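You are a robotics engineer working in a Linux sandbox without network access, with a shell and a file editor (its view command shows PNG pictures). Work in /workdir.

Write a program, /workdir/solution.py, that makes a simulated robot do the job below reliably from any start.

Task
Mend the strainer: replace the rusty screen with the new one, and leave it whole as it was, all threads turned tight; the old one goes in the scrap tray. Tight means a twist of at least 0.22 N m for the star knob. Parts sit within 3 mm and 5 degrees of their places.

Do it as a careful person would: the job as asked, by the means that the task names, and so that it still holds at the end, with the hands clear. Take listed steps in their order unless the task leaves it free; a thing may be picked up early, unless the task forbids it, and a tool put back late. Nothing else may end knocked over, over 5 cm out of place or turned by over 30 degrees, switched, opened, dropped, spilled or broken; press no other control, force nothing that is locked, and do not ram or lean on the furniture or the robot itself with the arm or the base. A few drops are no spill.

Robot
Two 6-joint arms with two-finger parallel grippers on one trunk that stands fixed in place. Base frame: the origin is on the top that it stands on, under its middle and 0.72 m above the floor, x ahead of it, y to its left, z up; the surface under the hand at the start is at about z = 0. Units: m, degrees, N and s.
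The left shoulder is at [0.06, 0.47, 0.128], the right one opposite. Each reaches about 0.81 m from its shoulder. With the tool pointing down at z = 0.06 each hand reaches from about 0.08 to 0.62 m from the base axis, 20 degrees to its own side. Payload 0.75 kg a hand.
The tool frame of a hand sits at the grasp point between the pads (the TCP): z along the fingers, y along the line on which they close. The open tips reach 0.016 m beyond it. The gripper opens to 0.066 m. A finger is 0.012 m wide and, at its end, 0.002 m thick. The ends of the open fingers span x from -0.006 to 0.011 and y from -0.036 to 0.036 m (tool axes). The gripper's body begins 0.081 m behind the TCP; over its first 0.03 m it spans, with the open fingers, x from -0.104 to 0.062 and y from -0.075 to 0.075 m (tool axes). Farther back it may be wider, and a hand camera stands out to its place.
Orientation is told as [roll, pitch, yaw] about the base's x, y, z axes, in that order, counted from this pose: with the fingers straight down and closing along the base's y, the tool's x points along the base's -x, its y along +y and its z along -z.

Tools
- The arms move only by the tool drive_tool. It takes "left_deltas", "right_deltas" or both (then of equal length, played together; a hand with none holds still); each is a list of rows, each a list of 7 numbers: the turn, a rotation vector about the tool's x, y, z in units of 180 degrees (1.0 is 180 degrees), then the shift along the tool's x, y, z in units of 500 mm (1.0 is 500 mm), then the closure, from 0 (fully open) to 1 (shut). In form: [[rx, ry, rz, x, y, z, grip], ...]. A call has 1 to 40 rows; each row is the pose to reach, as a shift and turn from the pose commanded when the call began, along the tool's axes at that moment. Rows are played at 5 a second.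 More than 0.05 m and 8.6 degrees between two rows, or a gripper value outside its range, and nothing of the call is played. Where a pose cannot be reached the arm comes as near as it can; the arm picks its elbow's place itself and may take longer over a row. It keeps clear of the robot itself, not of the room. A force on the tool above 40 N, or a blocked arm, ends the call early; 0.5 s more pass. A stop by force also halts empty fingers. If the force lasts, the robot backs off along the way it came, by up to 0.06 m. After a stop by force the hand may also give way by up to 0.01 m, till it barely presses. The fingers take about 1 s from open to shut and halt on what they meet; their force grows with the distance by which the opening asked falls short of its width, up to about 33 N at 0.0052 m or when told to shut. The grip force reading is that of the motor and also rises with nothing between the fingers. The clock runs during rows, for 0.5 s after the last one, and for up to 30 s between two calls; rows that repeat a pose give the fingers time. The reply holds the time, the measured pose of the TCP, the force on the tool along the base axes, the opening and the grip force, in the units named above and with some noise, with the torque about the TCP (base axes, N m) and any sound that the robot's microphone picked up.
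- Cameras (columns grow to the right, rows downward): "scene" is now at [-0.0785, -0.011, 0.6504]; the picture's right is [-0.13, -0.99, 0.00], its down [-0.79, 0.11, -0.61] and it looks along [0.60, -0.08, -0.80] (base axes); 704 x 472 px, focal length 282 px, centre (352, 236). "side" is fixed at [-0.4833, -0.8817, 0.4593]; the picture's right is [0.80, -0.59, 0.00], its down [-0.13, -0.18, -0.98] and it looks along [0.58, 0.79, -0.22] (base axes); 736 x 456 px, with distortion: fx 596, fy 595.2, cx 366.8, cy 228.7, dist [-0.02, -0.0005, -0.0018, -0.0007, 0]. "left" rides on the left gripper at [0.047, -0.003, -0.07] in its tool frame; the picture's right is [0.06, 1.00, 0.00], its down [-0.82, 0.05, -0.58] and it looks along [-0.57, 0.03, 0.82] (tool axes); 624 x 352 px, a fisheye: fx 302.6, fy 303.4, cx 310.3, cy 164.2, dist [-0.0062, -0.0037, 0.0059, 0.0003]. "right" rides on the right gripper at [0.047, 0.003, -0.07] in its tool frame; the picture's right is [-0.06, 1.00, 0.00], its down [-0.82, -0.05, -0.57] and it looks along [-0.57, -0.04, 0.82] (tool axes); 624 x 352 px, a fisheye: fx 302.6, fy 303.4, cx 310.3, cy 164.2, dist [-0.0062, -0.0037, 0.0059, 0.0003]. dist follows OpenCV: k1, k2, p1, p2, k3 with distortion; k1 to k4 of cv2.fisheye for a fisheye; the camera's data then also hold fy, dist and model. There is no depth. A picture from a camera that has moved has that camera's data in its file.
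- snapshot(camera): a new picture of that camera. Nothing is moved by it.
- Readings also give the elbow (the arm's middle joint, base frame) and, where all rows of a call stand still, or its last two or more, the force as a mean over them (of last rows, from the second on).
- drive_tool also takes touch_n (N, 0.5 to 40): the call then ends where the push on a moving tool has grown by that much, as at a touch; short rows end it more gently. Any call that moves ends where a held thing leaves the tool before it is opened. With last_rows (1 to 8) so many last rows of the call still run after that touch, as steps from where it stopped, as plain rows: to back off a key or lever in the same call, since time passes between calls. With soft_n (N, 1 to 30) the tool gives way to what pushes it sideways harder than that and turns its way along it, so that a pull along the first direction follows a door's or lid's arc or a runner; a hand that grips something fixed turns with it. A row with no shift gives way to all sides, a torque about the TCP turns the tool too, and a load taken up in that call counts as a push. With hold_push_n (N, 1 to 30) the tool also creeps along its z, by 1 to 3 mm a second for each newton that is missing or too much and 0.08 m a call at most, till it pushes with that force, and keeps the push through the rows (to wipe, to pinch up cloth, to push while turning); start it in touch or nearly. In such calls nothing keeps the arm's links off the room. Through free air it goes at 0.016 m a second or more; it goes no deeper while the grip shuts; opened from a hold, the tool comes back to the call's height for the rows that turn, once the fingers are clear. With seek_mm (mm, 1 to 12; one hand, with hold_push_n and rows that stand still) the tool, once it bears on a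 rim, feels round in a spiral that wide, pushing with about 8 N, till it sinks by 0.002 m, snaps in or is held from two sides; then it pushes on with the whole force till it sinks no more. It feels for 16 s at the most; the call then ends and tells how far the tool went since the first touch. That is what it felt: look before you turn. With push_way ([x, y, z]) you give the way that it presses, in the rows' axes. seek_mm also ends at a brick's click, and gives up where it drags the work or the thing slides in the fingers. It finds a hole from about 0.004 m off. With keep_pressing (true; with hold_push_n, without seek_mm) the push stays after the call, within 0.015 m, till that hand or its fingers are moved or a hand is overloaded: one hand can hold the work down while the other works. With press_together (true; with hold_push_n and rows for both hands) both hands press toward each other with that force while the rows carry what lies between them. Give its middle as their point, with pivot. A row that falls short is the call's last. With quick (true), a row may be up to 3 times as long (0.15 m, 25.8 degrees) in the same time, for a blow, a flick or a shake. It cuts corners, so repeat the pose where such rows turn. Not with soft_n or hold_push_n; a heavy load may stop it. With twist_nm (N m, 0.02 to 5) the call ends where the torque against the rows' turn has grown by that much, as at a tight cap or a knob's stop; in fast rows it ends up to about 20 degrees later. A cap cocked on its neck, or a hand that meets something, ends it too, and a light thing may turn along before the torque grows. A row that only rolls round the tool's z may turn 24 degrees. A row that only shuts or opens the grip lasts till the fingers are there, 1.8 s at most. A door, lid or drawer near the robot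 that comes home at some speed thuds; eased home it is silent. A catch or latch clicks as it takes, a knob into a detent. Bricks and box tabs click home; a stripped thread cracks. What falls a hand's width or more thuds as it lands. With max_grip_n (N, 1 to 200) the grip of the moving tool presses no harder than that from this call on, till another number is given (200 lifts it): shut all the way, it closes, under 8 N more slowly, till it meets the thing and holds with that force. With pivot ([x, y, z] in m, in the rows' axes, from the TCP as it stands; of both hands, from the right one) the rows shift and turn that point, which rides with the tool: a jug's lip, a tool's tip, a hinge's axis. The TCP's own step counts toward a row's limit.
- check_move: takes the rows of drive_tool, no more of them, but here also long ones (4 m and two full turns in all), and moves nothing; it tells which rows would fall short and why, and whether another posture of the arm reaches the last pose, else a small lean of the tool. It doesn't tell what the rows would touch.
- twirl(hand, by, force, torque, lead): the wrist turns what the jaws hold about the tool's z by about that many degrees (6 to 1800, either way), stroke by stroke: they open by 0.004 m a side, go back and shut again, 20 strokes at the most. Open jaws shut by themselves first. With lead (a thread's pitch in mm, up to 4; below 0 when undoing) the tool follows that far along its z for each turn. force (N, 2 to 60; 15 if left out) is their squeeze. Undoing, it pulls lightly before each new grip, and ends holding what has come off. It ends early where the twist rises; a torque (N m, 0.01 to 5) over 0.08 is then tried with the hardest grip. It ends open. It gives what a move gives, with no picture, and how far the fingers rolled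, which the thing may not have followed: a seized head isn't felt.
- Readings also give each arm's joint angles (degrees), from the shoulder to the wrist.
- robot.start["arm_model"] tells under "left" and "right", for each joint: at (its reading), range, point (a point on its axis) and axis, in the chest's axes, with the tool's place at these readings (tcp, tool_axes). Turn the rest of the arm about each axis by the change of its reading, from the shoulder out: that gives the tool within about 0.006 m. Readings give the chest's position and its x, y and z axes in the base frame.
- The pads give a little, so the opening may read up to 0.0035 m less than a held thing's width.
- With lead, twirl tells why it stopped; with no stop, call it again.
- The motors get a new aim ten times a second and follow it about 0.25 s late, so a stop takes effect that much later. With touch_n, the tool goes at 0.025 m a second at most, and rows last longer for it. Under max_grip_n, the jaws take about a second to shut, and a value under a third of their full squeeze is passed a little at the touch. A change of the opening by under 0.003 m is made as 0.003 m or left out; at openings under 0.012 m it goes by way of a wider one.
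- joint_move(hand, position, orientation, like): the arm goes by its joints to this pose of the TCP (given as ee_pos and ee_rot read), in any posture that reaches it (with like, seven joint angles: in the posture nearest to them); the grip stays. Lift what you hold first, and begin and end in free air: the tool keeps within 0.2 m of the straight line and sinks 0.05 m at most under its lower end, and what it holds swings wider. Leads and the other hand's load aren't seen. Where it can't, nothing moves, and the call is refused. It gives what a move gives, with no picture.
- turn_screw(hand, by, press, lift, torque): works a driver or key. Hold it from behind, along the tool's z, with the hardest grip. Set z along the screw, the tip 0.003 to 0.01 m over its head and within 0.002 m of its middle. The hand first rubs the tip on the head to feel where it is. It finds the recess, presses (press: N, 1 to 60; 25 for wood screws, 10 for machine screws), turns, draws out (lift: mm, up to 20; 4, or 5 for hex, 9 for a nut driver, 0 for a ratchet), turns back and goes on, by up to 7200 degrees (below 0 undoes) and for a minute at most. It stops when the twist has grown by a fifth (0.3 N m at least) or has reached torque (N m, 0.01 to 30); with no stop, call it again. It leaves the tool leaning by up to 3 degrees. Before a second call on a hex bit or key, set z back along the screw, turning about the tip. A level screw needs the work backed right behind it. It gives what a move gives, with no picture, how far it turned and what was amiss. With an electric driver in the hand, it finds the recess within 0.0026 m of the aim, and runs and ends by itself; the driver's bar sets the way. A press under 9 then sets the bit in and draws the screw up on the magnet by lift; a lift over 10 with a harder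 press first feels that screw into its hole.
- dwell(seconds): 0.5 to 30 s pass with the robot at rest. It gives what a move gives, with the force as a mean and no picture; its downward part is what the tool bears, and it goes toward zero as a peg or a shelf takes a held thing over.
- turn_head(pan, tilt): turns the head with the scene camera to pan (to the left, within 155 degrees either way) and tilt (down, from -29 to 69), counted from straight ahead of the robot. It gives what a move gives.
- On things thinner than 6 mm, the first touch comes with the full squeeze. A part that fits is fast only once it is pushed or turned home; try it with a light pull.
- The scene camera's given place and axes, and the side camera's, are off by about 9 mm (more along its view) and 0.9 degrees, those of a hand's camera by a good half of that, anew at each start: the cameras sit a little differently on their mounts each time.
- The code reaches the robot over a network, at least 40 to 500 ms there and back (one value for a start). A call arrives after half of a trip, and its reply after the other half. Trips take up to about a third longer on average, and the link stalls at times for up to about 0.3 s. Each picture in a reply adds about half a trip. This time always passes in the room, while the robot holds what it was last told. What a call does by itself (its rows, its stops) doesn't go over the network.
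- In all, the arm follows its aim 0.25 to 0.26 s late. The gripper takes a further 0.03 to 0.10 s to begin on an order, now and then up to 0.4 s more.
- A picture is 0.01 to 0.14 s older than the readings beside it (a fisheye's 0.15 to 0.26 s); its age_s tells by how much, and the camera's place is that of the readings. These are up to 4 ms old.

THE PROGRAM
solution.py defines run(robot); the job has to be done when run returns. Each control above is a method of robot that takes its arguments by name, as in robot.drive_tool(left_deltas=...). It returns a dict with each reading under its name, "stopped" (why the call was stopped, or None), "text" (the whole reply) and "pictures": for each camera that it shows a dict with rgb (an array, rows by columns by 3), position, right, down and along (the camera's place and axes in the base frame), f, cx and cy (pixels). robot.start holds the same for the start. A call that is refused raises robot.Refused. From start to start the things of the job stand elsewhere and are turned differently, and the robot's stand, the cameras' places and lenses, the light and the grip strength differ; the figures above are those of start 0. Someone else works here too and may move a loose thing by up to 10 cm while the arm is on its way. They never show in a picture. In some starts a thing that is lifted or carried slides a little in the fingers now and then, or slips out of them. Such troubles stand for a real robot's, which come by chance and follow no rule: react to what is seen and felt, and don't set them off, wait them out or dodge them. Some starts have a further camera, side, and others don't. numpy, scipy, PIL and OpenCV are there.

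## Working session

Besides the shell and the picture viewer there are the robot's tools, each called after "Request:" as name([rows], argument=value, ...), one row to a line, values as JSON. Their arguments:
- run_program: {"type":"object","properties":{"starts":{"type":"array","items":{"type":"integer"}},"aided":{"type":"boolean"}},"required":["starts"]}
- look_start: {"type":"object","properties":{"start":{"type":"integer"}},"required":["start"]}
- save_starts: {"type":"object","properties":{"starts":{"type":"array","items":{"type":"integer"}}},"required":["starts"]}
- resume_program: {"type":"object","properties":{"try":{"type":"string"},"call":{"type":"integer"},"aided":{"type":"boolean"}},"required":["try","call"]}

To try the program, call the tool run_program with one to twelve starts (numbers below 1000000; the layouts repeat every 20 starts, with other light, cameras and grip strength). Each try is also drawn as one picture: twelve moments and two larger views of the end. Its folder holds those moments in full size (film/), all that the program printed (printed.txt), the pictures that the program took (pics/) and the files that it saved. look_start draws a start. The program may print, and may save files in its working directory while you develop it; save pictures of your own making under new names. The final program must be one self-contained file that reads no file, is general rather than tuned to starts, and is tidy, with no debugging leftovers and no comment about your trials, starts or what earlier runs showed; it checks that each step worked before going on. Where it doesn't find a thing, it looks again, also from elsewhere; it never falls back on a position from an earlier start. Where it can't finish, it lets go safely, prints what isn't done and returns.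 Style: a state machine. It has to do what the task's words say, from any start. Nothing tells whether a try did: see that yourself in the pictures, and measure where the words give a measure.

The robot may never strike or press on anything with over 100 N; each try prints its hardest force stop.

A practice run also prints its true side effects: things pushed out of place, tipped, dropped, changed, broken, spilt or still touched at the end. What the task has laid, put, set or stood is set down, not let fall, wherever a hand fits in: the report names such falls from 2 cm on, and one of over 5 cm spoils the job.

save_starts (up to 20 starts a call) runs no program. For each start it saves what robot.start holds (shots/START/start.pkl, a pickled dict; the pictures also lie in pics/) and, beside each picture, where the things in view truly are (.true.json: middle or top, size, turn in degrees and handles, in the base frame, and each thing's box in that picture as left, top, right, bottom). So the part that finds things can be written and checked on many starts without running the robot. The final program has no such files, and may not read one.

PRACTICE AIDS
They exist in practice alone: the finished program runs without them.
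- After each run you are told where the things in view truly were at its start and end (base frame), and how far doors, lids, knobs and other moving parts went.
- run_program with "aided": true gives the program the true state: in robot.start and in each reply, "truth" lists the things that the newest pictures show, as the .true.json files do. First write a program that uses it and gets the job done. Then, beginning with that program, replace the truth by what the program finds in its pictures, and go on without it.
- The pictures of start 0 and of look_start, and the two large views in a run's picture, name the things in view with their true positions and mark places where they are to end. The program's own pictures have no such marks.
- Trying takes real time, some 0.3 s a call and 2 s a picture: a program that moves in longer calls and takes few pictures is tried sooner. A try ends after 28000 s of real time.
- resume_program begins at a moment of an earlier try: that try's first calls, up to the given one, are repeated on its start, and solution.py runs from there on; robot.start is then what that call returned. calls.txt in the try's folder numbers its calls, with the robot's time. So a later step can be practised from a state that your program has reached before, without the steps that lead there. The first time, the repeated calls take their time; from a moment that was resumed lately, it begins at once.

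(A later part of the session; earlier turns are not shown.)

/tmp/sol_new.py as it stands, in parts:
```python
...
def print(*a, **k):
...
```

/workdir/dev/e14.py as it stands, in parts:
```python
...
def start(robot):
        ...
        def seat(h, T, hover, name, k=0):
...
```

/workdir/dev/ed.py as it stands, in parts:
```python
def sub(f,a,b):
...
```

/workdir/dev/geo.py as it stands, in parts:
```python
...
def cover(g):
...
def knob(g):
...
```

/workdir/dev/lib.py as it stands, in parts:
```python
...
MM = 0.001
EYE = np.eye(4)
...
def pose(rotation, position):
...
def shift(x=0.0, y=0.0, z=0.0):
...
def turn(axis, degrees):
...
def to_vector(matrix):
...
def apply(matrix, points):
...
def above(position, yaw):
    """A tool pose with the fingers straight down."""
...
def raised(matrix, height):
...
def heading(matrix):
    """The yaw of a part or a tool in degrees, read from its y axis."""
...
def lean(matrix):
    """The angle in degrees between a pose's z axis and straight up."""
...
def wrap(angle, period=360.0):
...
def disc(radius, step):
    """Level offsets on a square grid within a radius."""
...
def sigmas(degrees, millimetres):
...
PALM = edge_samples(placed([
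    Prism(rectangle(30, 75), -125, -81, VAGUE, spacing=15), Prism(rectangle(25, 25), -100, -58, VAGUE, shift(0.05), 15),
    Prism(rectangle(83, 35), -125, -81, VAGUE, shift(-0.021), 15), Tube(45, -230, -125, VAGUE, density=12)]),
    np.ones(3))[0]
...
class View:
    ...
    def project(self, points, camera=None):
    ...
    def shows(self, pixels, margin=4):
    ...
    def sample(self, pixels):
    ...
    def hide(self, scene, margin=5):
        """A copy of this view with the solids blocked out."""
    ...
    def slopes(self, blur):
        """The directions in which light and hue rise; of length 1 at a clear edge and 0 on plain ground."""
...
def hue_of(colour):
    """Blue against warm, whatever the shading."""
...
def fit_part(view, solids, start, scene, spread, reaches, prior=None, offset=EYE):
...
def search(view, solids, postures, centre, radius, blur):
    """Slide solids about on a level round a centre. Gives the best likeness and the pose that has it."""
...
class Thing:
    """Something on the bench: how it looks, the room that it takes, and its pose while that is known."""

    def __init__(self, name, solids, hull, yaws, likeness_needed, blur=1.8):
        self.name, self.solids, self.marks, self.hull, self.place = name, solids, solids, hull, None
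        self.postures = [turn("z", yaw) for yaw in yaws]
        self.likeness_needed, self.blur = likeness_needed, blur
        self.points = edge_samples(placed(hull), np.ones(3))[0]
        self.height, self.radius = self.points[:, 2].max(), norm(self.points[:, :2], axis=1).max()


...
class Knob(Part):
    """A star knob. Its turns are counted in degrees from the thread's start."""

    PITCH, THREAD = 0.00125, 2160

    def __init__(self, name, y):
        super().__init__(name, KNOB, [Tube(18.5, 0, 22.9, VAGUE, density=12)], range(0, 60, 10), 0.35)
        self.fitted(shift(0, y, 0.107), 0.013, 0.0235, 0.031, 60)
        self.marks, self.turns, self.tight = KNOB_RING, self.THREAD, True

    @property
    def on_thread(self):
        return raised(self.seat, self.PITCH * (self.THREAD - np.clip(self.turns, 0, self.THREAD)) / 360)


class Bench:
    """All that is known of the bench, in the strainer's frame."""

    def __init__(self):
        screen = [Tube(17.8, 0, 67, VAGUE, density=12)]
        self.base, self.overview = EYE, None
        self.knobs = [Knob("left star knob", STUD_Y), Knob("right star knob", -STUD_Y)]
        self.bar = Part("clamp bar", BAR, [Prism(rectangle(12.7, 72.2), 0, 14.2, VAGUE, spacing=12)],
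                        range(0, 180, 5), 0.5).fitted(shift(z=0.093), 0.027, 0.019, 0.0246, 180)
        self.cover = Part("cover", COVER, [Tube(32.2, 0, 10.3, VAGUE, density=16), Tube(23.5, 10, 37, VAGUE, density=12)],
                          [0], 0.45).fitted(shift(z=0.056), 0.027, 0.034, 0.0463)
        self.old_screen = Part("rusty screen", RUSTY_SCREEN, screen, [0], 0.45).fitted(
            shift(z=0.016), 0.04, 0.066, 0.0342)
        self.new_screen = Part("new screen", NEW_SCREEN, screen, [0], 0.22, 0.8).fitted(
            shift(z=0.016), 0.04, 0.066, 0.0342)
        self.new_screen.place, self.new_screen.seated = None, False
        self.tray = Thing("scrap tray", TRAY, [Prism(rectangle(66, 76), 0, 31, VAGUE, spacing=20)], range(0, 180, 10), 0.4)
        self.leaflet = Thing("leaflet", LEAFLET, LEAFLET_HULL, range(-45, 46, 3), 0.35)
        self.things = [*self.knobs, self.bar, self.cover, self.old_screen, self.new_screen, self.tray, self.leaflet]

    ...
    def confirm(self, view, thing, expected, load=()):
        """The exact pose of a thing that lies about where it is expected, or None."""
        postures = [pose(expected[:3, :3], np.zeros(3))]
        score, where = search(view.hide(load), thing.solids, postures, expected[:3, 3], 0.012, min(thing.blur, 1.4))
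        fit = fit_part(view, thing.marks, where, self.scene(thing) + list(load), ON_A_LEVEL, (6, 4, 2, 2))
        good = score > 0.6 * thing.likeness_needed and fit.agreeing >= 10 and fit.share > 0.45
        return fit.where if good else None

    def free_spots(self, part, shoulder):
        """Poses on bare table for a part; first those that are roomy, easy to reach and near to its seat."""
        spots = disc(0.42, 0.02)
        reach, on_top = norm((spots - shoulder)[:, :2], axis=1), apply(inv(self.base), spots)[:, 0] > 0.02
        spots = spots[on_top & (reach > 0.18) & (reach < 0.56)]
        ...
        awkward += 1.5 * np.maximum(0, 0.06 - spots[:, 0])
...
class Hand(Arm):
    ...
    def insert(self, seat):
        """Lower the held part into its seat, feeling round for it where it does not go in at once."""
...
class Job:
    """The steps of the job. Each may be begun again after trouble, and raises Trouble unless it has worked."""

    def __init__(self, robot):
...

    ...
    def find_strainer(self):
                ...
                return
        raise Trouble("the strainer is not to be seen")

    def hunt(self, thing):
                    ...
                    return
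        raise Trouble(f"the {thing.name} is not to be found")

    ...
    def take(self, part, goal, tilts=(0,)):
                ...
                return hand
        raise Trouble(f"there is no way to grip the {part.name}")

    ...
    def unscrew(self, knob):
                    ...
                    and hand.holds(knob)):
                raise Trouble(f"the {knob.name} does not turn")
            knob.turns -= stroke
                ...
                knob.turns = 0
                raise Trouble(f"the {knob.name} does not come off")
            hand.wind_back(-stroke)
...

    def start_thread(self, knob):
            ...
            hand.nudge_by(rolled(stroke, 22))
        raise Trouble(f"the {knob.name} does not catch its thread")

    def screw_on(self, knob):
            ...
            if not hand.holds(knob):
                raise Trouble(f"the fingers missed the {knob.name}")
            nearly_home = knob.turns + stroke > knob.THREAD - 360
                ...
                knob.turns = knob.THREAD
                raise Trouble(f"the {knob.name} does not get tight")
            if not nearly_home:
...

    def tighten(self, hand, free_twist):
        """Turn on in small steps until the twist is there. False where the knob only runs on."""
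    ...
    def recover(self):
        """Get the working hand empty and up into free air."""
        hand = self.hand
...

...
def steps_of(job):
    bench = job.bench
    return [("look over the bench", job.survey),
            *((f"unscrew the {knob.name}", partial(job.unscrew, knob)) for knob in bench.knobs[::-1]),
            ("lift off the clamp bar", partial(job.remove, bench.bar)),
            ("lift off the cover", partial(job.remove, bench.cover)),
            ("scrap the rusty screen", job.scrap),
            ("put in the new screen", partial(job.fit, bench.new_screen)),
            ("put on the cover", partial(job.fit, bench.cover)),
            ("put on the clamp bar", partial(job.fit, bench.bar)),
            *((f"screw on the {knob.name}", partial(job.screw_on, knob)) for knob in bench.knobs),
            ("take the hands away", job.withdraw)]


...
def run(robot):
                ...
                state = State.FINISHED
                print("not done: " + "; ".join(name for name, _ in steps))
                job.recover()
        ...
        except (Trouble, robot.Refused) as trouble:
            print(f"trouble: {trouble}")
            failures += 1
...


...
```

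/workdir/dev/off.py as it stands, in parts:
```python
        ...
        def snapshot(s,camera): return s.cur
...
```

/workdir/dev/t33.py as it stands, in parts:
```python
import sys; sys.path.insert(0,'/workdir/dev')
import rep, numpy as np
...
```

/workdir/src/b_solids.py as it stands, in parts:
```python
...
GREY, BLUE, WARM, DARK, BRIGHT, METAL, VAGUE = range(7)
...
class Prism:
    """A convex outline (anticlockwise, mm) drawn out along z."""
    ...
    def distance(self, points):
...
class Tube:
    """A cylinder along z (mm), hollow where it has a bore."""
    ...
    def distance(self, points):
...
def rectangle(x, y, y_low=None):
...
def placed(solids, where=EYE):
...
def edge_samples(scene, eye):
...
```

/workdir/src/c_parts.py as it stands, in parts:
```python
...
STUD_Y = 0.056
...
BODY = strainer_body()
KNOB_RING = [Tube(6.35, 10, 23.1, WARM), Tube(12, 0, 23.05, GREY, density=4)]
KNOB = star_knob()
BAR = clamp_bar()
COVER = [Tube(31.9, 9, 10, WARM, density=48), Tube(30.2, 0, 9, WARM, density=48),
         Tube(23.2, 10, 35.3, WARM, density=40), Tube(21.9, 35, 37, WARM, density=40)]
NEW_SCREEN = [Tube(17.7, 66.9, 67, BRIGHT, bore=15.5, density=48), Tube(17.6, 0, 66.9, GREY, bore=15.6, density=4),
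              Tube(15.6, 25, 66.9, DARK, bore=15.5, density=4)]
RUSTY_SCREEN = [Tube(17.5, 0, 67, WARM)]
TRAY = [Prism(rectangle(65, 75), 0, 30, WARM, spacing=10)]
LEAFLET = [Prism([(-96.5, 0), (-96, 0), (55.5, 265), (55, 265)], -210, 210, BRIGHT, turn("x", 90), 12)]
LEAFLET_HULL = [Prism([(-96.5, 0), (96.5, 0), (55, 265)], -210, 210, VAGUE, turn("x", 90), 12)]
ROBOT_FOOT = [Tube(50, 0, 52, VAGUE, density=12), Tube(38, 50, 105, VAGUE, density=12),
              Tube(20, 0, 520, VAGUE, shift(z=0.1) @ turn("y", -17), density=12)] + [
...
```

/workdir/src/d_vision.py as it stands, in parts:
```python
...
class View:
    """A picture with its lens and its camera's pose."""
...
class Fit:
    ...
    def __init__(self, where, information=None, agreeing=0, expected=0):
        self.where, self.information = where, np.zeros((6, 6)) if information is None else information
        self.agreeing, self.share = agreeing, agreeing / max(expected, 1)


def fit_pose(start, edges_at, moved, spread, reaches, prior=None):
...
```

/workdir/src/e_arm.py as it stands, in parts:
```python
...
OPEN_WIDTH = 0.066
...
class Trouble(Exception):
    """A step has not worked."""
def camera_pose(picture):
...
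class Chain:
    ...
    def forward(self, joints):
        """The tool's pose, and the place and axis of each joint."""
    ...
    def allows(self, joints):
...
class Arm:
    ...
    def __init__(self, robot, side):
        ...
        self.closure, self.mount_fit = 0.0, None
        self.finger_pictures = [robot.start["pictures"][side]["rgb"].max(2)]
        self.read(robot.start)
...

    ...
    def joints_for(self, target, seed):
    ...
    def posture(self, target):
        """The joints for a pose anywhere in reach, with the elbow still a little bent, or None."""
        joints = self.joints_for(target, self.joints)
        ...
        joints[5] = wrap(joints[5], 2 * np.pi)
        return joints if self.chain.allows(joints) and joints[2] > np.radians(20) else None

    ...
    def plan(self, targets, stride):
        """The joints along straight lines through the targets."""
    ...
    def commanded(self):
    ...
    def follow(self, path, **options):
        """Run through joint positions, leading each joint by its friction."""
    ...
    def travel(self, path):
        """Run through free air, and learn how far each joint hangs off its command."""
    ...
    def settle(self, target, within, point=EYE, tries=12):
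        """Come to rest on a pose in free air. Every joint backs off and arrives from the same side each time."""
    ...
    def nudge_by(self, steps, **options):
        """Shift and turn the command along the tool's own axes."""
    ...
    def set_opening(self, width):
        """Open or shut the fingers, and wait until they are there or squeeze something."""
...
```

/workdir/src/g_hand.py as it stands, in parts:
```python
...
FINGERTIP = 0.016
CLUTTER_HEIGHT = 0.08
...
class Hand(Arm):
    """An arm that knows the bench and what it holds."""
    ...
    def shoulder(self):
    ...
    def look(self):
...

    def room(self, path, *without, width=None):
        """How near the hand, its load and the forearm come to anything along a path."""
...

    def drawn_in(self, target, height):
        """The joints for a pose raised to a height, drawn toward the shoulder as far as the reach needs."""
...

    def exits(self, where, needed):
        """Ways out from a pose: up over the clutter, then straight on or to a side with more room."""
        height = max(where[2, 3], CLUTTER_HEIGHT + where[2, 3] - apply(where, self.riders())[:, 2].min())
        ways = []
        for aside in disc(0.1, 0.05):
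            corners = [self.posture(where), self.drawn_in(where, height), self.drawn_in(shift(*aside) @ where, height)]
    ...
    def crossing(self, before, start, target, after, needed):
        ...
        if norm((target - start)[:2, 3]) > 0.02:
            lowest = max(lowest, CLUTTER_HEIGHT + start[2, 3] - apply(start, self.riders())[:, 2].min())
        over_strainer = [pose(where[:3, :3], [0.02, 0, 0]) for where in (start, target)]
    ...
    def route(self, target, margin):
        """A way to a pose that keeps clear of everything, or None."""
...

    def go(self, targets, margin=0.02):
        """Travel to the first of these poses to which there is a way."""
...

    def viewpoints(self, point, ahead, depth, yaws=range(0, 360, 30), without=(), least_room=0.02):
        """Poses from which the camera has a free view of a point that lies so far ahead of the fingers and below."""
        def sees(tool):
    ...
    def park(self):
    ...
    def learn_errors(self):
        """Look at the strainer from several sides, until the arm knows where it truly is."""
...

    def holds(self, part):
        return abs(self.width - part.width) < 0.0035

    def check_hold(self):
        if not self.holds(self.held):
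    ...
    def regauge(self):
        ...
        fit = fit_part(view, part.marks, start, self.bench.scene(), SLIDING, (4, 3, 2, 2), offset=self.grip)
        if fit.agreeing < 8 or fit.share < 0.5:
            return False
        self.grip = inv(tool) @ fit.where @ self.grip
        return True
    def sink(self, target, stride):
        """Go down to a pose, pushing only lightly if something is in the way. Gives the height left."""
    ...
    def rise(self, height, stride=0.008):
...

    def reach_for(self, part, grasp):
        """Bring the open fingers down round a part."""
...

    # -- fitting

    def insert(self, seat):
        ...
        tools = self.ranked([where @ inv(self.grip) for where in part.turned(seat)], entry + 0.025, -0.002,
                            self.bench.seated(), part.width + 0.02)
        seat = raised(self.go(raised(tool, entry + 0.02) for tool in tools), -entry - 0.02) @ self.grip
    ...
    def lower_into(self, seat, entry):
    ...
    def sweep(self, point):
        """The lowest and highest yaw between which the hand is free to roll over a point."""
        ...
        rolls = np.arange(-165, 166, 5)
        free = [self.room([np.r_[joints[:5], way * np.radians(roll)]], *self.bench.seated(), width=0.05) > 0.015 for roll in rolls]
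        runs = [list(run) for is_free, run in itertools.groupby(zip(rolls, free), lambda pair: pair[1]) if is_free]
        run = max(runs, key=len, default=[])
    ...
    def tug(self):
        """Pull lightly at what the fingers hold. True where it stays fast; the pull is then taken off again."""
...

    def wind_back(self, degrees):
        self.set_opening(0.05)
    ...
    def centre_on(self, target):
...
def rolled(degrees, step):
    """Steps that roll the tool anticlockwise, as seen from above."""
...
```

```bash
cd /workdir; cp -r src /tmp/src_020; cp -r src dev/src_020; cat > src/f_bench.py <<'E'
# ---------------------------------------------------------------- the bench

ON_A_LEVEL = sigmas([0.2, 0.2, 5], [5, 5, 0.4])
ANYHOW = sigmas(5, 5)
PAD = 0.01
FINGER_ENDS = [(-0.002, 0, 0.016), (0.009, 0, 0.016)]
TILTS = (0, -12, 12, -24, 24, -40, 40)


class Thing:
    """Something on the bench: how it looks, the room that it takes, and its pose while that is known."""

    def __init__(self, name, solids, hull, yaws, likeness_needed, blur=1.8):
        self.name, self.hull, self.place = name, hull, None
        self.likeness_needed, self.blur = likeness_needed, blur
        self.points = edge_samples(placed(hull), np.ones(3))[0]
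        self.height, self.radius = self.points[:, 2].max(), norm(self.points[:, :2], axis=1).max()
        self.marks, self.guises = solids, [(solids, [turn("z", yaw) for yaw in yaws])]

    def foot(self, where):
        """The point under the thing's middle that is level with its lowest point."""
        return np.r_[apply(where, [0, 0, self.height / 2])[:2], apply(where, self.points)[:, 2].min()]


class Part(Thing):
    """A part of the strainer. Upright, it is gripped along its x axis, and again after each turn by its period."""

    def fitted(self, seat, entry, grip_height, width, period=15, upright=(0,)):
        self.seat, self.entry, self.grip_height, self.width, self.period = seat, entry, grip_height, width, period
        self.place, self.seated, self.upright, self.rests = seat, True, upright, upright
        return self

    def may_lie(self, solids, yaws_by_lean):
        """Tell in which other ways the part can come to rest, and how it looks then."""
        self.rests += tuple(yaws_by_lean)
        postures = [turn("z", yaw) @ turn("x", slope) @ turn("z", 30)
                    for slope, yaws in yaws_by_lean.items() for yaw in yaws]
        self.guises.append((solids, [shift(*-self.foot(posture)) @ posture for posture in postures]))
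        return self

    @property
    def stands(self):
        return lean(self.place) < 20 and self.place[2, 3] < 3 * MM

    @property
    def over_seat(self):
        return lean(self.place) < 20 and norm((self.place - self.seat)[:2, 3]) < 0.015

    def grasps(self, place):
        """Tool poses round the part in a pose, with the fingers closing on a level and ending above its foot."""
        axis, height = place[:3, 2], self.grip_height - PAD
        if lean(place) > 20:
            height = min(height, self.height / 2 + 0.005)
        if abs(axis[2]) > 0.9:
            yaws = heading(place) + np.arange(90, 450, self.period)
        else:
            yaws = np.degrees(np.arctan2(axis[1], axis[0])) + np.array([0, 180])
        tools = [above(apply(place, [0, 0, height]), yaw) @ turn("y", tilt) @ shift(z=-PAD)
                 for yaw in yaws for tilt in TILTS]
        lowest = max(0, self.foot(place)[2]) + 3 * MM
        return [raised(tool, max(0, lowest - apply(tool, FINGER_ENDS)[:, 2].min())) for tool in tools]

    def slant(self, place, tool):
        """By about how many degrees a grasp differs from one straight over the part's top."""
        return 4 * round(min(abs(180 - lean(inv(tool) @ place) - rest) for rest in self.upright) / 4)

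    def turned(self, place):
        return [place @ turn("z", yaw) for yaw in range(0, 360, 180 if self.period == 180 else 15)]


class Knob(Part):
    """A star knob. Its turns are counted in degrees from the thread's start."""

    PITCH, THREAD = 0.00125, 2160

    def __init__(self, name, y):
        hull = [Tube(10.5, 0, 8, VAGUE, density=12), Tube(17, 8, 22.9, VAGUE, density=12)]
        super().__init__(name, KNOB, hull, range(0, 60, 5), 0.35)
        self.fitted(shift(0, y, 0.107), 0.013, 0.0235, 0.031, 60)
        self.may_lie(KNOB, {53: range(0, 360, 15), 90: range(0, 360, 15), 180: range(0, 60, 10)})
        self.marks, self.turns, self.tight = KNOB_RING, self.THREAD, True

    @property
    def on_thread(self):
        return raised(self.seat, self.PITCH * (self.THREAD - np.clip(self.turns, 0, self.THREAD)) / 360)

    def grasp_on_thread(self, yaw):
        return above(apply(self.on_thread, [0, 0, self.grip_height]), yaw)


def screen(name, standing, lying, likeness_needed, blur):
    part = Part(name, standing, [Tube(17.8, 0, 67, VAGUE, density=12)], [0], likeness_needed, blur)
    return part.fitted(shift(z=0.016), 0.04, 0.066, 0.0342, upright=(0, 180)).may_lie(lying, {90: range(0, 180, 10)})


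class Bench:
    """All that is known of the bench, in the strainer's frame."""

    def __init__(self):
        self.base, self.overview = EYE, None
        self.knobs = [Knob("left star knob", STUD_Y), Knob("right star knob", -STUD_Y)]
        self.bar = Part("clamp bar", BAR, BAR_HULL, range(0, 180, 5), 0.5)
        self.bar.fitted(shift(z=0.093), 0.027, 0.019, 0.0246, 180)
        self.cover = Part("cover", COVER, COVER_HULL, [0], 0.45)
        self.cover.fitted(shift(z=0.056), 0.027, 0.034, 0.0463).may_lie(COVER, {108: range(0, 360, 15)})
        self.old_screen = screen("rusty screen", RUSTY_SCREEN, RUSTY_SCREEN, 0.45, 1.8)
        self.new_screen = screen("new screen", NEW_SCREEN, NEW_SCREEN_LYING, 0.22, 0.8)
        self.new_screen.place, self.new_screen.seated = None, False
        self.tray = Thing("scrap tray", TRAY, TRAY_HULL, range(0, 180, 10), 0.4)
        self.leaflet = Thing("leaflet", LEAFLET, LEAFLET_HULL, range(-45, 46, 3), 0.35)
        self.things = [*self.knobs, self.bar, self.cover, self.old_screen, self.new_screen, self.tray, self.leaflet]

    def surroundings(self, *without):
        return placed(ROBOT_FOOT, self.base) + [
            piece for thing in self.things if thing.place is not None and thing not in without
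            for piece in placed(thing.hull, thing.place)]

    def scene(self, *without):
        return placed(BODY) + self.surroundings(*without)

    def seated(self):
        return [thing for thing in self.things if isinstance(thing, Part) and thing.seated]

    def landmarks(self):
        return placed(BODY) + [piece for knob in self.knobs if knob.tight for piece in placed(KNOB_RING, knob.seat)]

    def clearance(self, points, *without):
        return np.min([solid.distance(apply(inv(where), points)) for solid, where in self.scene(*without)], axis=0)

    def spot(self, view, thing, centre, radius):
        """The rough pose of a thing that lies on the table within a radius, or None."""
        view = view.hide(self.scene(thing))
        for solids, postures in thing.guises:
            score, where = search(view, solids, postures, np.array([centre[0], centre[1], 0]), radius, thing.blur)
            if score > thing.likeness_needed:
                return where
        return None

    def confirm(self, view, thing, expected):
        """The exact pose of a thing that lies about where it is expected, or None."""
        foot, best = thing.foot(expected), 0.6 * thing.likeness_needed
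        foot[2] *= foot[2] > 0.008
        for solids, postures in thing.guises:
            score, where = search(view, solids, postures, foot, 0.012, min(thing.blur, 1.4))
            level = shift(*thing.foot(where))
            offset = inv(level) @ where
            fit = fit_part(view, thing.marks if lean(where) < 20 else solids, level, self.scene(thing),
                           ANYHOW if foot[2] else ON_A_LEVEL, (6, 4, 2, 2), offset=offset)
            if score > best and fit.agreeing >= 10 and fit.share > 0.45:
                return fit.where @ offset
            best = max(best, score)
        return None

    def tray_floor(self, view, load=()):
        """The shares of the tray's floor in a view that are bare red, and that are covered by something rusty."""
        pixels = view.project(apply(self.tray.place, disc(0.045, 0.002) + [0, 0, 0.004]))
        pixels = pixels[view.hide(load).shows(pixels)]
        if len(pixels) < 100:
            return 0.0, 0.0
        colour = view.sample(pixels[None])[0]
        warm, red = hue_of(colour) < -0.25, colour[:, 1] < 0.53 * colour[:, 0]
        return (warm & red).mean(), (warm & ~red).mean()

    def free_spots(self, part, shoulder):
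        """Poses on bare table for a part; first those that are roomy, easy to reach and near to its seat."""
        spots = disc(0.42, 0.02)
        spots = spots[abs(norm((spots - shoulder)[:, :2], axis=1) - 0.37) < 0.19]
        busy = norm(self.overview.slopes(1.5).reshape(*self.overview.blocked.shape, 2, 2), axis=3).max(2) > 0.75
        headroom = np.min([self.clearance(spots + [0, 0, height], part) for height in (0.18, 0.26, 0.34)], axis=0)
        awkward = (4 * np.maximum(0, abs(norm((spots - shoulder)[:, :2], axis=1) - 0.35) - 0.12)
                   + 4 * np.maximum(0, 0.14 - headroom) + 1.5 * np.maximum(0, 0.06 - spots[:, 0]))
        margin, choices = disc(0.02, 0.01)[:, None], []
        for posture in (EYE, turn("z", 90))[:2 if part.period == 180 else 1]:
            points = spots[:, None] + apply(posture, part.points)
            rooms = self.clearance(points.reshape(-1, 3), part).reshape(len(spots), -1).min(1)
            costs = norm(spots - part.seat[:3, 3], axis=1) + awkward + 12 * np.maximum(0, 0.055 - rooms)
            on_top = apply(inv(self.base), points)[..., 0].min(1) > TABLE_STARTS
            for i in np.flatnonzero(on_top & (rooms > 0.015)):
                pixels = self.overview.project(points[i] * [1, 1, 0] + margin).reshape(-1, 2)
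                if self.overview.shows(pixels).all() and not busy[tuple(pixels.astype(int).T[::-1])].any():
                    choices.append((costs[i], shift(*spots[i]) @ posture))
        spread = []
        for _, where in sorted(choices, key=lambda choice: choice[0]):
            if all(np.abs(where - other).max() > 0.03 for other in spread):
                spread.append(where)
        return spread


E
python3 - <<'E'
import sys; sys.path.insert(0,'dev'); from ed import *
f='src/c_parts.py'
sub(f,'''COVER = [Tube(31.9''','''BAR_HULL = [Prism(rectangle(12.7, 72.2), 0, 14.2, VAGUE, spacing=12)]
COVER = [Tube(31.9''')
sub(f,'''NEW_SCREEN = [''','''COVER_HULL = [Tube(32.2, 0, 10.3, VAGUE, density=16), Tube(23.5, 10, 37, VAGUE, density=12)]
NEW_SCREEN = [''')
sub(f,'''RUSTY_SCREEN = ''','''NEW_SCREEN_LYING = [Tube(17.6, 0, 67, METAL)]
RUSTY_SCREEN = ''')
sub(f,'''LEAFLET = [''','''TRAY_HULL = [Prism(rectangle(66, 76), 0, 31, VAGUE, spacing=20)]
LEAFLET = [''')
sub(f,'''ROBOT_FOOT = ''','''TABLE_STARTS = -0.04
ROBOT_FOOT = ''')
f='src/e_arm.py'
sub(f,'''        """The joints for a pose anywhere in reach, with the elbow still a little bent, or None."""''','''        """The joints for a pose anywhere in reach, with the elbow and the wrist still a little bent, or None."""''')
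sub(f,'''        return joints if self.chain.allows(joints) and joints[2] > np.radians(20) else None''','''        bent = min(joints[2], joints[4]) > np.radians(20) and abs(joints[3]) < np.radians(110)
        return joints if bent and self.chain.allows(joints) else None''')
E
cat dev/ed.py; grep -n "def posture" -A10 src/e_arm.py
```

```text
def sub(f,a,b):
    f='/workdir/'+f; s=open(f).read(); assert s.count(a)==1,(f,a,s.count(a)); open(f,'w').write(s.replace(a,b))
def cut(f,a,b,new):
    f='/workdir/'+f; s=open(f).read(); i=s.index(a); j=s.index(b,i+1) if b else len(s); open(f,'w').write(s[:i]+new+s[j:])
106:    def posture(self, target):
107-        """The joints for a pose anywhere in reach, with the elbow and the wrist still a little bent, or None."""
108-        joints = self.joints_for(target, self.joints)
109-        if joints is None:
110-            return None
111-        joints[5] = wrap(joints[5], 2 * np.pi)
112-        bent = min(joints[2], joints[4]) > np.radians(20) and abs(joints[3]) < np.radians(110)
113-        return joints if bent and self.chain.allows(joints) else None
114-
115-    def calibrate(self):
116-        def whitener(fit, noise):
```

```bash
cd /workdir; python3 - <<'E'
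import sys; sys.path.insert(0,'dev'); from ed import *
f='src/g_hand.py'
cut(f,'    def room(self','    def drawn_in','''    def hang(self, where):
        """How far the hand and its load reach down below the tool in a pose."""
        return where[2, 3] - apply(where, self.riders())[:, 2].min()

    def room(self, path, *without, width=None):
        """How near the hand, its load and the forearm come to anything along a path, or the palm to the table."""
        base, riders, hand, forearm = self.nudge @ self.base(self.errors), self.riders(width), [], []
        for joints in path:
            tool, pivots, _ = self.chain.forward(joints + self.errors[:6])
            hand.append(apply(base @ tool, riders))
            forearm.append(apply(base, np.linspace(pivots[2], pivots[4], 8)[2:]))
        return min(self.bench.clearance(np.vstack(hand), *without).min(), np.array(hand)[:, :len(PALM), 2].min(),
                   self.bench.clearance(np.vstack(forearm), *without).min() - 0.035)

''')
sub(f,'''        height = max(where[2, 3], CLUTTER_HEIGHT + where[2, 3] - apply(where, self.riders())[:, 2].min())
        ways = []
''','''        height, ways = max(where[2, 3], CLUTTER_HEIGHT + self.hang(where)), []
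''')
sub(f,'''CLUTTER_HEIGHT + start[2, 3] - apply(start, self.riders())[:, 2].min())''','''CLUTTER_HEIGHT + max(self.hang(start), self.hang(target)))''')
cut(f,'    def go(self','    def viewpoints','''    def try_to_go(self, targets, margin=0.02):
        """Travel to the first of these poses to which there is a way. Gives that pose, or None."""
        for target in itertools.islice(targets, 8):
            path = self.route(target, margin) or self.route(target, margin / 2)
            if path is not None:
                self.parked = False
                self.travel(path)
                self.nudge = EYE
                return target
        return None

    def go(self, targets, margin=0.02):
        target = self.try_to_go(targets, margin)
        if target is None:
            raise Trouble(f"the {self.side} hand finds no free way")
        return target

    def ranked(self, targets, lift=0.0, least_room=0.004, without=(), width=None):
        """Those poses that the hand can take and rise from; the roomy and near ones first."""
        choices = []
        for target in targets:
            path = [self.posture(target)] + ([self.posture(raised(target, lift))] if lift else [])
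            if all(joints is not None for joints in path):
                room = self.room(path, *without, width=width)
                if room > least_room:
                    effort = abs(path[0][5] - self.joints[5]) + max(0.0, abs(path[0][5]) - 2.2) * 4
                    choices.append((effort - 300 * min(room - least_room, 0.016), target))
        return [target for _, target in sorted(choices, key=lambda choice: choice[0])]

''')
cut(f,'    def holds(self','    def check_hold','''    def holds(self, part):
        return part.width - 3.5 * MM < self.width < 2 * part.radius + 3.5 * MM

''')
cut(f,'    def reach_for(self','    # -- fitting','''    def grasps(self, part, place):
        """The poses that the hand can take to grip a part as nearly from its top as there is room for."""
        slant = partial(part.slant, place)
        for _, grasps in itertools.groupby(sorted(part.grasps(place), key=slant), slant):
            tools = self.ranked(grasps, part.entry + 0.015, 0.001, self.bench.seated() if part.seated else [part],
                                part.opening)
            if tools:
                return tools
        return []

    def reach_for(self, part, grasp):
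        """Bring the open fingers down round a part."""
        over = apply(part.place, part.points)[:, 2].max() + FINGERTIP + 0.014 - grasp[2, 3]
        self.set_opening(part.opening)
        self.go([raised(grasp, over)])
        view = self.look()
        if not part.seated:
            found = self.bench.confirm(view, part, part.place)
            if found is None or abs(lean(found) - lean(part.place)) > 20:
                raise Trouble(f"the {part.name} is not where it was")
            part.place, wanted = found, grasp
            grasp = min(part.grasps(found), key=lambda tool: norm(to_vector(inv(wanted) @ tool)))
        self.settle(raised(grasp, over), 0.8 * MM)
        if self.sink(grasp, 0.006) > 4 * MM:
            raise Trouble(f"the fingers do not get down beside the {part.name}")

    def pick_up(self, part, grasp):
        self.reach_for(part, grasp)
        self.set_opening(0)
        if not self.holds(part):
            raise Trouble(f"the fingers missed the {part.name}")
        if not part.seated:
            across = (self.tool[:3, 3] - part.foot(part.place)) @ self.tool[:3, 1] * self.tool[:3, 1] * [1, 1, 0]
            part.place = shift(*across) @ part.place
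        if part.stands:
            fit = fit_part(self.picture(), part.marks, part.place, self.bench.scene(part), ON_A_LEVEL, (8, 4, 2, 2))
            if not fit.good:
                raise Trouble(f"the {part.name} does not look right in the fingers")
            part.place = fit.where
        self.lift(part)

    def lift(self, part):
        self.held, self.grip = part, inv(self.tool) @ part.place
        height = part.seat[2, 3] + part.entry + 0.012 - part.place[2, 3] if part.over_seat else 0.02
        part.place, part.seated = None, False
        self.rise(max(height, 0.006), 0.005)
        self.check_hold()

    def let_go(self):
        """Open the fingers and rise clear of the part, which stays where it is."""
        part, self.held = self.held, None
        part.place = self.tool @ self.grip
        self.set_opening(part.opening)
        self.rise(apply(part.place, part.points)[:, 2].max() + FINGERTIP + 0.025 - self.tool[2, 3])

    def landings(self, part, grip, spots, *without):
        """Tool poses that set a held part down on one of these spots, in the most upright rest that they can.

        A part that cannot be stood up at once is laid so that the next grip gets nearer to its top.
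        """
        def leads_on(place):
            return any(part.slant(place, tool) < max(rest - 30, 45) for tool in self.grasps(part, place)[:1])

        slant = np.degrees(np.arctan2(grip[0, 2], -grip[2, 2]))
        for rest, slack in itertools.product(part.rests, (0, 10, 20)):
            tilt = slant - np.copysign(rest, slant)
            level = above(np.zeros(3), 90) @ turn("y", tilt - np.copysign(slack, tilt))
            level = shift(*-part.foot(level @ grip)) @ level
            if slack <= abs(tilt) and min(apply(level, FINGER_ENDS)[:, 2].min(),
                                          apply(level, PALM)[:, 2].min() - 0.012) > 0:
                for spot in spots:
                    tools = self.ranked([where @ level for where in part.turned(spot)], 0.07, 0.012, without,
                                        part.opening)
                    yield from itertools.islice(
                        (tool for tool in tools if rest in part.upright or leads_on(tool @ grip)), 1)

    def has_room_for(self, part):
        grip = inv(above((0, 0, part.grip_height), 90))
        return any(True for _ in self.landings(part, grip, self.bench.free_spots(part, self.shoulder)))

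    def hover(self, spots, height, *without):
        """Bring the held part over the first of these spots that the hand can get to. Gives the pose for landing."""
        over = self.go(raised(tool, height) for tool in self.landings(self.held, self.grip, spots, *without))
        self.settle(over, 2 * MM)
        self.check_hold()
        return raised(over, -height)

    def put_down(self, landing):
        self.follow(self.plan([raised(landing, -2.5 * MM)], 0.004))
        self.check_hold()
        self.let_go()

    def put_aside(self):
        self.put_down(self.hover(self.bench.free_spots(self.held, self.shoulder), 0.02))

''')
sub(f,'''                            self.bench.seated(), part.width + 0.02)''','''                            self.bench.seated(), part.opening)''')
sub(f,'''        if fit.agreeing < 8 or fit.share < 0.5:
            return False
''','''        if not fit.good:
            return False
''')
sub(f,'''        free = [self.room([np.r_[joints[:5], way * np.radians(roll)]], *self.bench.seated(), width=0.05) > 0.015 for roll in rolls]''',
'''        free = [self.room([np.r_[joints[:5], way * np.radians(roll)]], *self.bench.seated(), width=0.05) > 0.015
                for roll in rolls]''')
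f='src/d_vision.py'
sub(f,'''        self.agreeing, self.share = agreeing, agreeing / max(expected, 1)
''','''        self.agreeing, self.share = agreeing, agreeing / max(expected, 1)
        self.good = agreeing >= 9 and self.share > 0.45
''')
f='src/f_bench.py'
sub(f,'''            if score > best and fit.agreeing >= 10 and fit.share > 0.45:''','''            if score > best and fit.good:''')
sub(f,'''        self.place, self.seated, self.upright, self.rests = seat, True, upright, upright
''','''        self.place, self.seated, self.upright, self.rests = seat, True, upright, upright
        self.opening = min(width + 0.02, OPEN_WIDTH)
''')
f='src/e_arm.py'
sub(f,'''        joints = self.joints_for(target, self.joints)
        if joints is None:
            return None
        joints[5] = wrap(joints[5], 2 * np.pi)
''','''        joints = self.joints_for(target, self.joints)
        if joints is not None and joints[4] < 0:
            joints = self.joints_for(target, joints * [1, 1, 1, 1, -1, 1] + [0, 0, 0, np.pi, 0, np.pi])
        if joints is None:
            return None
        joints = wrap(joints, 2 * np.pi)
''')
E
cat > src/h_job.py <<'E'
# ---------------------------------------------------------------- the job

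HEAD_POSES = [(5, 62), (-15, 56), (25, 56), (5, 48), (5, 69)]
TIGHT_TWIST = 0.42
MOST_FAILURES = 8


class Job:
    """The steps of the job. Each may be begun again after trouble, and raises Trouble unless it has worked."""

    def __init__(self, robot):
        self.robot, self.bench, self.head = robot, Bench(), None
        self.hands = [Hand(robot, side, self.bench) for side in ("left", "right")]
        self.hand = self.hands[0]

    def use(self, hand):
        for other in self.hands:
            if other is not hand:
                other.park()
        self.hand = hand
        hand.learn_errors()
        return hand

    def nearest_hands(self, *places):
        return sorted(self.hands, key=lambda hand: max(norm(place[:2, 3] - hand.shoulder[:2]) for place in places))

    # -- finding things

    def overviews(self):
        for head in HEAD_POSES:
            self.withdraw()
            if head != self.head:
                self.robot.turn_head(pan=head[0], tilt=head[1])
                self.robot.dwell(seconds=0.5)
                self.head = head
            picture = self.robot.snapshot(camera="scene")["pictures"]["scene"]
            yield View(picture, self.bench.base @ camera_pose(picture))

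    def close_view(self, hands, point, ahead, depth, skip=0, without=()):
        """A view of a point from the first of these hands that gets one, or None."""
        for hand in hands:
            if hand.viewpoints(point, ahead, depth, without):
                self.use(hand).set_opening(OPEN_WIDTH)
                tools = hand.viewpoints(point, ahead, depth, without)
                if hand.try_to_go(tools[skip:] + tools[:skip]) is not None:
                    return hand.look()
        return None

    def survey(self):
        bench = self.bench
        if bench.overview is None:
            self.find_strainer()
        for thing in (bench.tray, bench.leaflet, bench.new_screen):
            if thing.place is None:
                thing.place = next((guess for guess in self.hunt(thing) if guess is not None), None)
            if thing.place is None:
                raise Trouble(f"the {thing.name} is not to be found")

    def find_strainer(self):
        for view in self.overviews():
            score, where = search(view, BODY, [turn("z", yaw) for yaw in range(-90, 90, 15)],
                                  np.array([0.25, 0, 0]), 0.3, 1.8)
            fit = fit_part(view, BODY, where, [], sigmas([0.01, 0.01, 10], [10, 10, 0.01]), (5, 3, 2, 2))
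            if score > 0.3 and fit.share > 0.35:
                self.bench.base, self.bench.overview = inv(fit.where), view
                view.camera = self.bench.base @ view.camera
                for hand in self.hands:
                    hand.base_guess = self.bench.base
                return
        raise Trouble("the strainer is not to be seen")

    def hunt(self, thing):
        """Look all over the table for a thing, from the head and then with the hands. Yields what each view shows."""
        bench = self.bench
        for view in itertools.islice(self.overviews(), 5 if thing is bench.leaflet else 2):
            yield bench.spot(view, thing, (0.2, 0) if thing is bench.leaflet else (0.05, 0), 0.42)
        for centre in sorted(disc(0.35, 0.16), key=norm):
            view = self.close_view(self.nearest_hands(shift(*centre)), centre + [0, 0, 0.13], 0.06, 0.12)
            if view is not None:
                yield bench.spot(view, thing, centre, 0.2)

    def inspect(self, thing, guess, goals):
        """Look from close by at where a thing may be, and round about. Gives a view that shows it, or None."""
        for attempt in range(3):
            thing.place = guess
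            top = np.r_[thing.foot(guess)[:2], apply(guess, thing.points)[:, 2].max()]
            view = self.close_view(self.nearest_hands(guess, *goals), top, 0.05, 0.06 + 1.5 * thing.radius,
                                   attempt, [thing])
            thing.place = None if view is None else self.bench.confirm(view, thing, guess)
            if view is None or thing.place is not None:
                return view
            guess = self.bench.spot(view, thing, top, 0.13)
            if guess is None:
                break
        return None

    def locate(self, thing, *goals):
        """Make sure where a loose thing is. One that has slipped out may have fallen back on the strainer."""
        guesses = [thing.place]
        if thing.place is None and isinstance(thing, Part):
            guesses = [raised(thing.seat, thing.entry * share) for share in (0.8, 0.2)]
        for guess in itertools.chain(guesses, self.hunt(thing)):
            view = None if guess is None else self.inspect(thing, guess, goals)
            if view is not None:
                return view
        raise Trouble(f"the {thing.name} is not to be found")

    # -- moving parts

    def take(self, part, hands):
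        """Pick a part up with the first of these hands that can."""
        for hand in hands:
            if hand.grasps(part, part.place):
                for grasp in self.use(hand).grasps(part, part.place)[:1]:
                    hand.pick_up(part, grasp)
                    return hand
        raise Trouble(f"there is no way to grip the {part.name}")

    def put_in_order(self, part, *goals):
        """See that a loose part stands upright on the table; tip it up grip by grip where it has fallen over."""
        for _ in range(8):
            self.locate(part, *goals)
            if part.stands:
                return
            if isinstance(part, Knob) and part.over_seat:
                part.seated, part.turns = True, 0
                self.unscrew(part)
            else:
                self.take(part, self.nearest_hands(part.place)).put_aside()
        raise Trouble(f"the {part.name} cannot be stood up")

    def set_aside(self, hand):
        part = hand.held
        hand.put_aside()
        found = self.bench.confirm(hand.look(), part, part.place)
        part.place = part.place if found is None else found
        if found is None or not part.stands:
            raise Trouble(f"the {part.name} does not stand where it was put")

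    def remove(self, part):
        if part.seated:
            hands = sorted(self.nearest_hands(part.seat), key=lambda hand: not hand.has_room_for(part))
            self.set_aside(self.take(part, hands))
        else:
            self.put_in_order(part)

    def scrapped(self):
        return self.bench.tray_floor(self.locate(self.bench.tray))[1] > 0.04

    def scrap(self):
        tray, part = self.bench.tray, self.bench.old_screen
        if self.scrapped() and not part.seated:
            return
        if not part.seated:
            self.put_in_order(part, tray.place)
        hand = self.take(part, self.nearest_hands(part.place, tray.place))
        landing = hand.hover([raised(tray.place, 0.004)], tray.height + 0.015, tray)
        if self.bench.tray_floor(hand.look(), hand.load)[0] < 0.8:
            raise Trouble("the scrap tray is not under the hand")
        hand.put_down(landing)
        if not self.scrapped():
            raise Trouble("the rusty screen is not in the scrap tray")

    def fetch(self, part):
        """Get a part into a hand from straight above, ready for its seat."""
        self.put_in_order(part, part.seat)
        hand = self.take(part, self.nearest_hands(part.place, part.seat))
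        if lean(hand.tool) < 174:
            raise Trouble(f"the {part.name} is gripped askew")
        return hand

    def check_seat(self, hand, part):
        part.place, part.seated = self.bench.confirm(hand.look(), part, part.seat), False
        if part.place is None or norm((part.place - part.seat)[:3, 3] * [1, 1, 0.5]) > 3 * MM:
            raise Trouble(f"the {part.name} does not sit in its place")
        part.place, part.seated = part.seat, True

    def fit(self, part):
        hand = self.fetch(part)
        hand.insert(part.seat)
        hand.let_go()
        self.check_seat(hand, part)

    # -- the knobs

    def grasp_knob(self, knob, undo):
        """Bring the open fingers round a knob on its stud. Gives the hand, its yaw and the limits of its yaw."""
        hands = self.nearest_hands(knob.seat)[:1]
        view = self.close_view(hands, apply(knob.on_thread, [0, 0, knob.height]), 0.01, 0.05, without=[knob])
        found = None if view is None else self.bench.confirm(view, knob, knob.on_thread)
        if found is None:
            knob.place, knob.seated = (knob.place, True) if view is None or knob.turns > 0 else (None, False)
            raise Trouble(f"the {knob.name} is not to be seen on its stud")
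        low, high = self.hand.sweep(knob.grasp_on_thread(0)[:3, 3])
        flat = heading(found) + 90
        yaw = low + (flat - low) % 60 if undo else high - (high - flat) % 60
        knob.place = knob.on_thread @ turn("z", yaw - 90)
        self.hand.reach_for(knob, knob.grasp_on_thread(yaw))
        return self.hand, yaw, low, high

    def unscrew(self, knob):
        if not knob.seated:
            return self.put_in_order(knob)
        hand, yaw, _, high = self.grasp_knob(knob, undo=True)
        knob.tight, stroke = False, (high - yaw) // 60 * 60
        while True:
            hand.centre_on(knob.grasp_on_thread(yaw))
            hand.set_opening(0)
            if not (hand.holds(knob) and hand.nudge_by(rolled(stroke, 8 if knob.turns >= knob.THREAD else 20))):
                raise Trouble(f"the {knob.name} does not turn")
            knob.turns -= stroke
            knob.place = knob.on_thread @ turn("z", heading(hand.tool) - 90)
            if knob.turns <= 0 and not hand.tug():
                break
            if knob.turns < -1500:
                knob.turns = 0
                raise Trouble(f"the {knob.name} does not come off")
            hand.wind_back(-stroke)
        knob.place = raised(knob.place, hand.tool[2, 3] - knob.grip_height - knob.place[2, 3])
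        hand.lift(knob)
        self.set_aside(hand)

    def start_thread(self, knob):
        """Set a knob on its stud and turn it until it holds against a light pull."""
        hand = self.fetch(knob)
        knob.turns = 0
        low, high = hand.sweep(knob.grasp_on_thread(0)[:3, 3])
        entry, stroke = knob.seat[2, 3] + knob.entry - knob.on_thread[2, 3], (high - low - 20) // 60 * 60
        seat = knob.on_thread @ turn("z", high - heading(inv(hand.grip)))
        hand.go([raised(seat @ inv(hand.grip), entry + 0.02)])
        for _ in range(3):
            hand.lower_into(seat, entry)
            hand.nudge_by(rolled(-stroke, 10))
            hand.check_hold()
            if hand.tug():
                hand.held, knob.place, knob.seated, knob.turns = None, seat, True, stroke
                hand.wind_back(stroke)
                return hand, high, low, high
            hand.rise(0.012)
            hand.nudge_by(rolled(stroke, 22))
        raise Trouble(f"the {knob.name} does not catch its thread")

    def screw_on(self, knob):
        if knob.seated and knob.turns <= 0:
            self.unscrew(knob)
        hand, yaw, low, high = self.grasp_knob(knob, undo=False) if knob.seated else self.start_thread(knob)
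        free_twists = []
        while not knob.tight:
            hand.centre_on(knob.grasp_on_thread(yaw))
            hand.set_opening(0)
            if not hand.holds(knob):
                raise Trouble(f"the fingers missed the {knob.name}")
            stroke, start = (yaw - low - 20) // 60 * 60, heading(hand.command)
            nearly_home = knob.turns + stroke > knob.THREAD - 360
            hand.nudge_by(rolled(-stroke, 6 if nearly_home else 16), twist_nm=0.15)
            free_twist = np.median(free_twists) if free_twists else 0.06
            if hand.reply["stopped"] or hand.twist > free_twist + 0.12:
                knob.tight = hand.tighten(free_twist + TIGHT_TWIST)
            elif not nearly_home:
                free_twists.append(hand.twist)
            turned = round(start - heading(hand.command) + 15) % 360 - 15
            knob.turns += turned
            if knob.turns > knob.THREAD + 1500:
                knob.turns = knob.THREAD
                raise Trouble(f"the {knob.name} does not get tight")
            back = 0 if knob.tight else (high + 1 - yaw + turned) // 60 * 60
            hand.wind_back(back)
            yaw += back - turned
        hand.rise(0.05)
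        if knob.turns < knob.THREAD - 720:
            self.unscrew(knob)
            raise Trouble(f"the {knob.name} jams before it is down")
        knob.place, knob.turns = knob.seat, knob.THREAD

    # -- trouble and the end

    def recover(self):
        """Get the working hand empty and up into free air."""
        hand = self.hand
        if hand.parked or self.bench.overview is None:
            return
        if hand.held and hand.holds(hand.held):
            hand.rise(np.clip(0.19 - hand.tool[2, 3], 0, 0.02))
            hand.put_aside()
        else:
            hand.held = None
            hand.set_opening(max(hand.width, 0.05))
            hand.rise(np.clip(0.17 - hand.tool[2, 3], 0, 0.045))

    def put_back(self):
        """Leave what the hand still holds in its seat on the strainer."""
        hand, part = self.hand, self.hand.held
        if part:
            hand.insert(part.on_thread if isinstance(part, Knob) else part.seat)
            hand.let_go()

    def withdraw(self):
        for hand in self.hands:
            hand.park()


def steps_of(job):
    bench = job.bench
    return [("look over the bench", job.survey),
            *((f"unscrew the {knob.name}", partial(job.unscrew, knob)) for knob in bench.knobs[::-1]),
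            ("lift off the clamp bar", partial(job.remove, bench.bar)),
            ("lift off the cover", partial(job.remove, bench.cover)),
            ("scrap the rusty screen", job.scrap),
            ("put in the new screen", partial(job.fit, bench.new_screen)),
            ("put on the cover", partial(job.fit, bench.cover)),
            ("put on the clamp bar", partial(job.fit, bench.bar)),
            *((f"screw on the {knob.name}", partial(job.screw_on, knob)) for knob in bench.knobs),
            ("take the hands away", job.withdraw)]


class State(enum.Enum):
    WORKING, RECOVERING, GIVING_UP, FINISHED = range(4)


def attempt(robot, action):
    try:
        action()
    except (Trouble, robot.Refused) as trouble:
        print(f"trouble: {trouble}")
        return False
    return True


def run(robot):
    job = Job(robot)
    steps, state, failures = steps_of(job), State.WORKING, 0
    while state is not State.FINISHED:
        if state is State.GIVING_UP:
            for action in (job.recover, job.put_back, job.withdraw):
                attempt(robot, action)
            print("not done: " + "; ".join(name for name, _ in steps))
            state = State.FINISHED
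        elif not attempt(robot, job.recover if state is State.RECOVERING else steps[0][1]):
            failures += 1
            state = State.RECOVERING if failures < MOST_FAILURES else State.GIVING_UP
        elif state is State.RECOVERING:
            state = State.WORKING
        else:
            print(f"done: {steps[0][0]}")
            steps, failures = steps[1:], 0
            state = State.WORKING if steps else State.FINISHED
E
python3 - <<'E'
import sys; sys.path.insert(0,'/workdir/dev'); from ed import *
f='src/g_hand.py'
sub(f,'''    def viewpoints(self, point, ahead, depth, yaws=range(0, 360, 30), without=(), least_room=0.02):''','''    def viewpoints(self, point, ahead, depth, without=()):''')
sub(f,'''for yaw in yaws]
        return self.ranked([tool for tool in tools if sees(tool)], least_room=least_room)''','''for yaw in range(0, 360, 30)]
        return self.ranked([tool for tool in tools if sees(tool)], least_room=0.02)''')
sub(f,'''    def wind_back(self, degrees):''','''    def tighten(self, twist):
        """Turn on in small steps until the twist is there. False where the wrist runs out of turn before."""
        twists = []
        while len(twists) < 24 and abs(self.commanded[5]) < np.radians(168):
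            self.nudge_by([turn("z", 2.5)] * 3)
            twists.append(self.twist)
            if len(twists) > 1 and np.mean(twists[-2:]) > twist:
                return True
        return False

    def wind_back(self, degrees):''')
E
```

```text
(no output)
```

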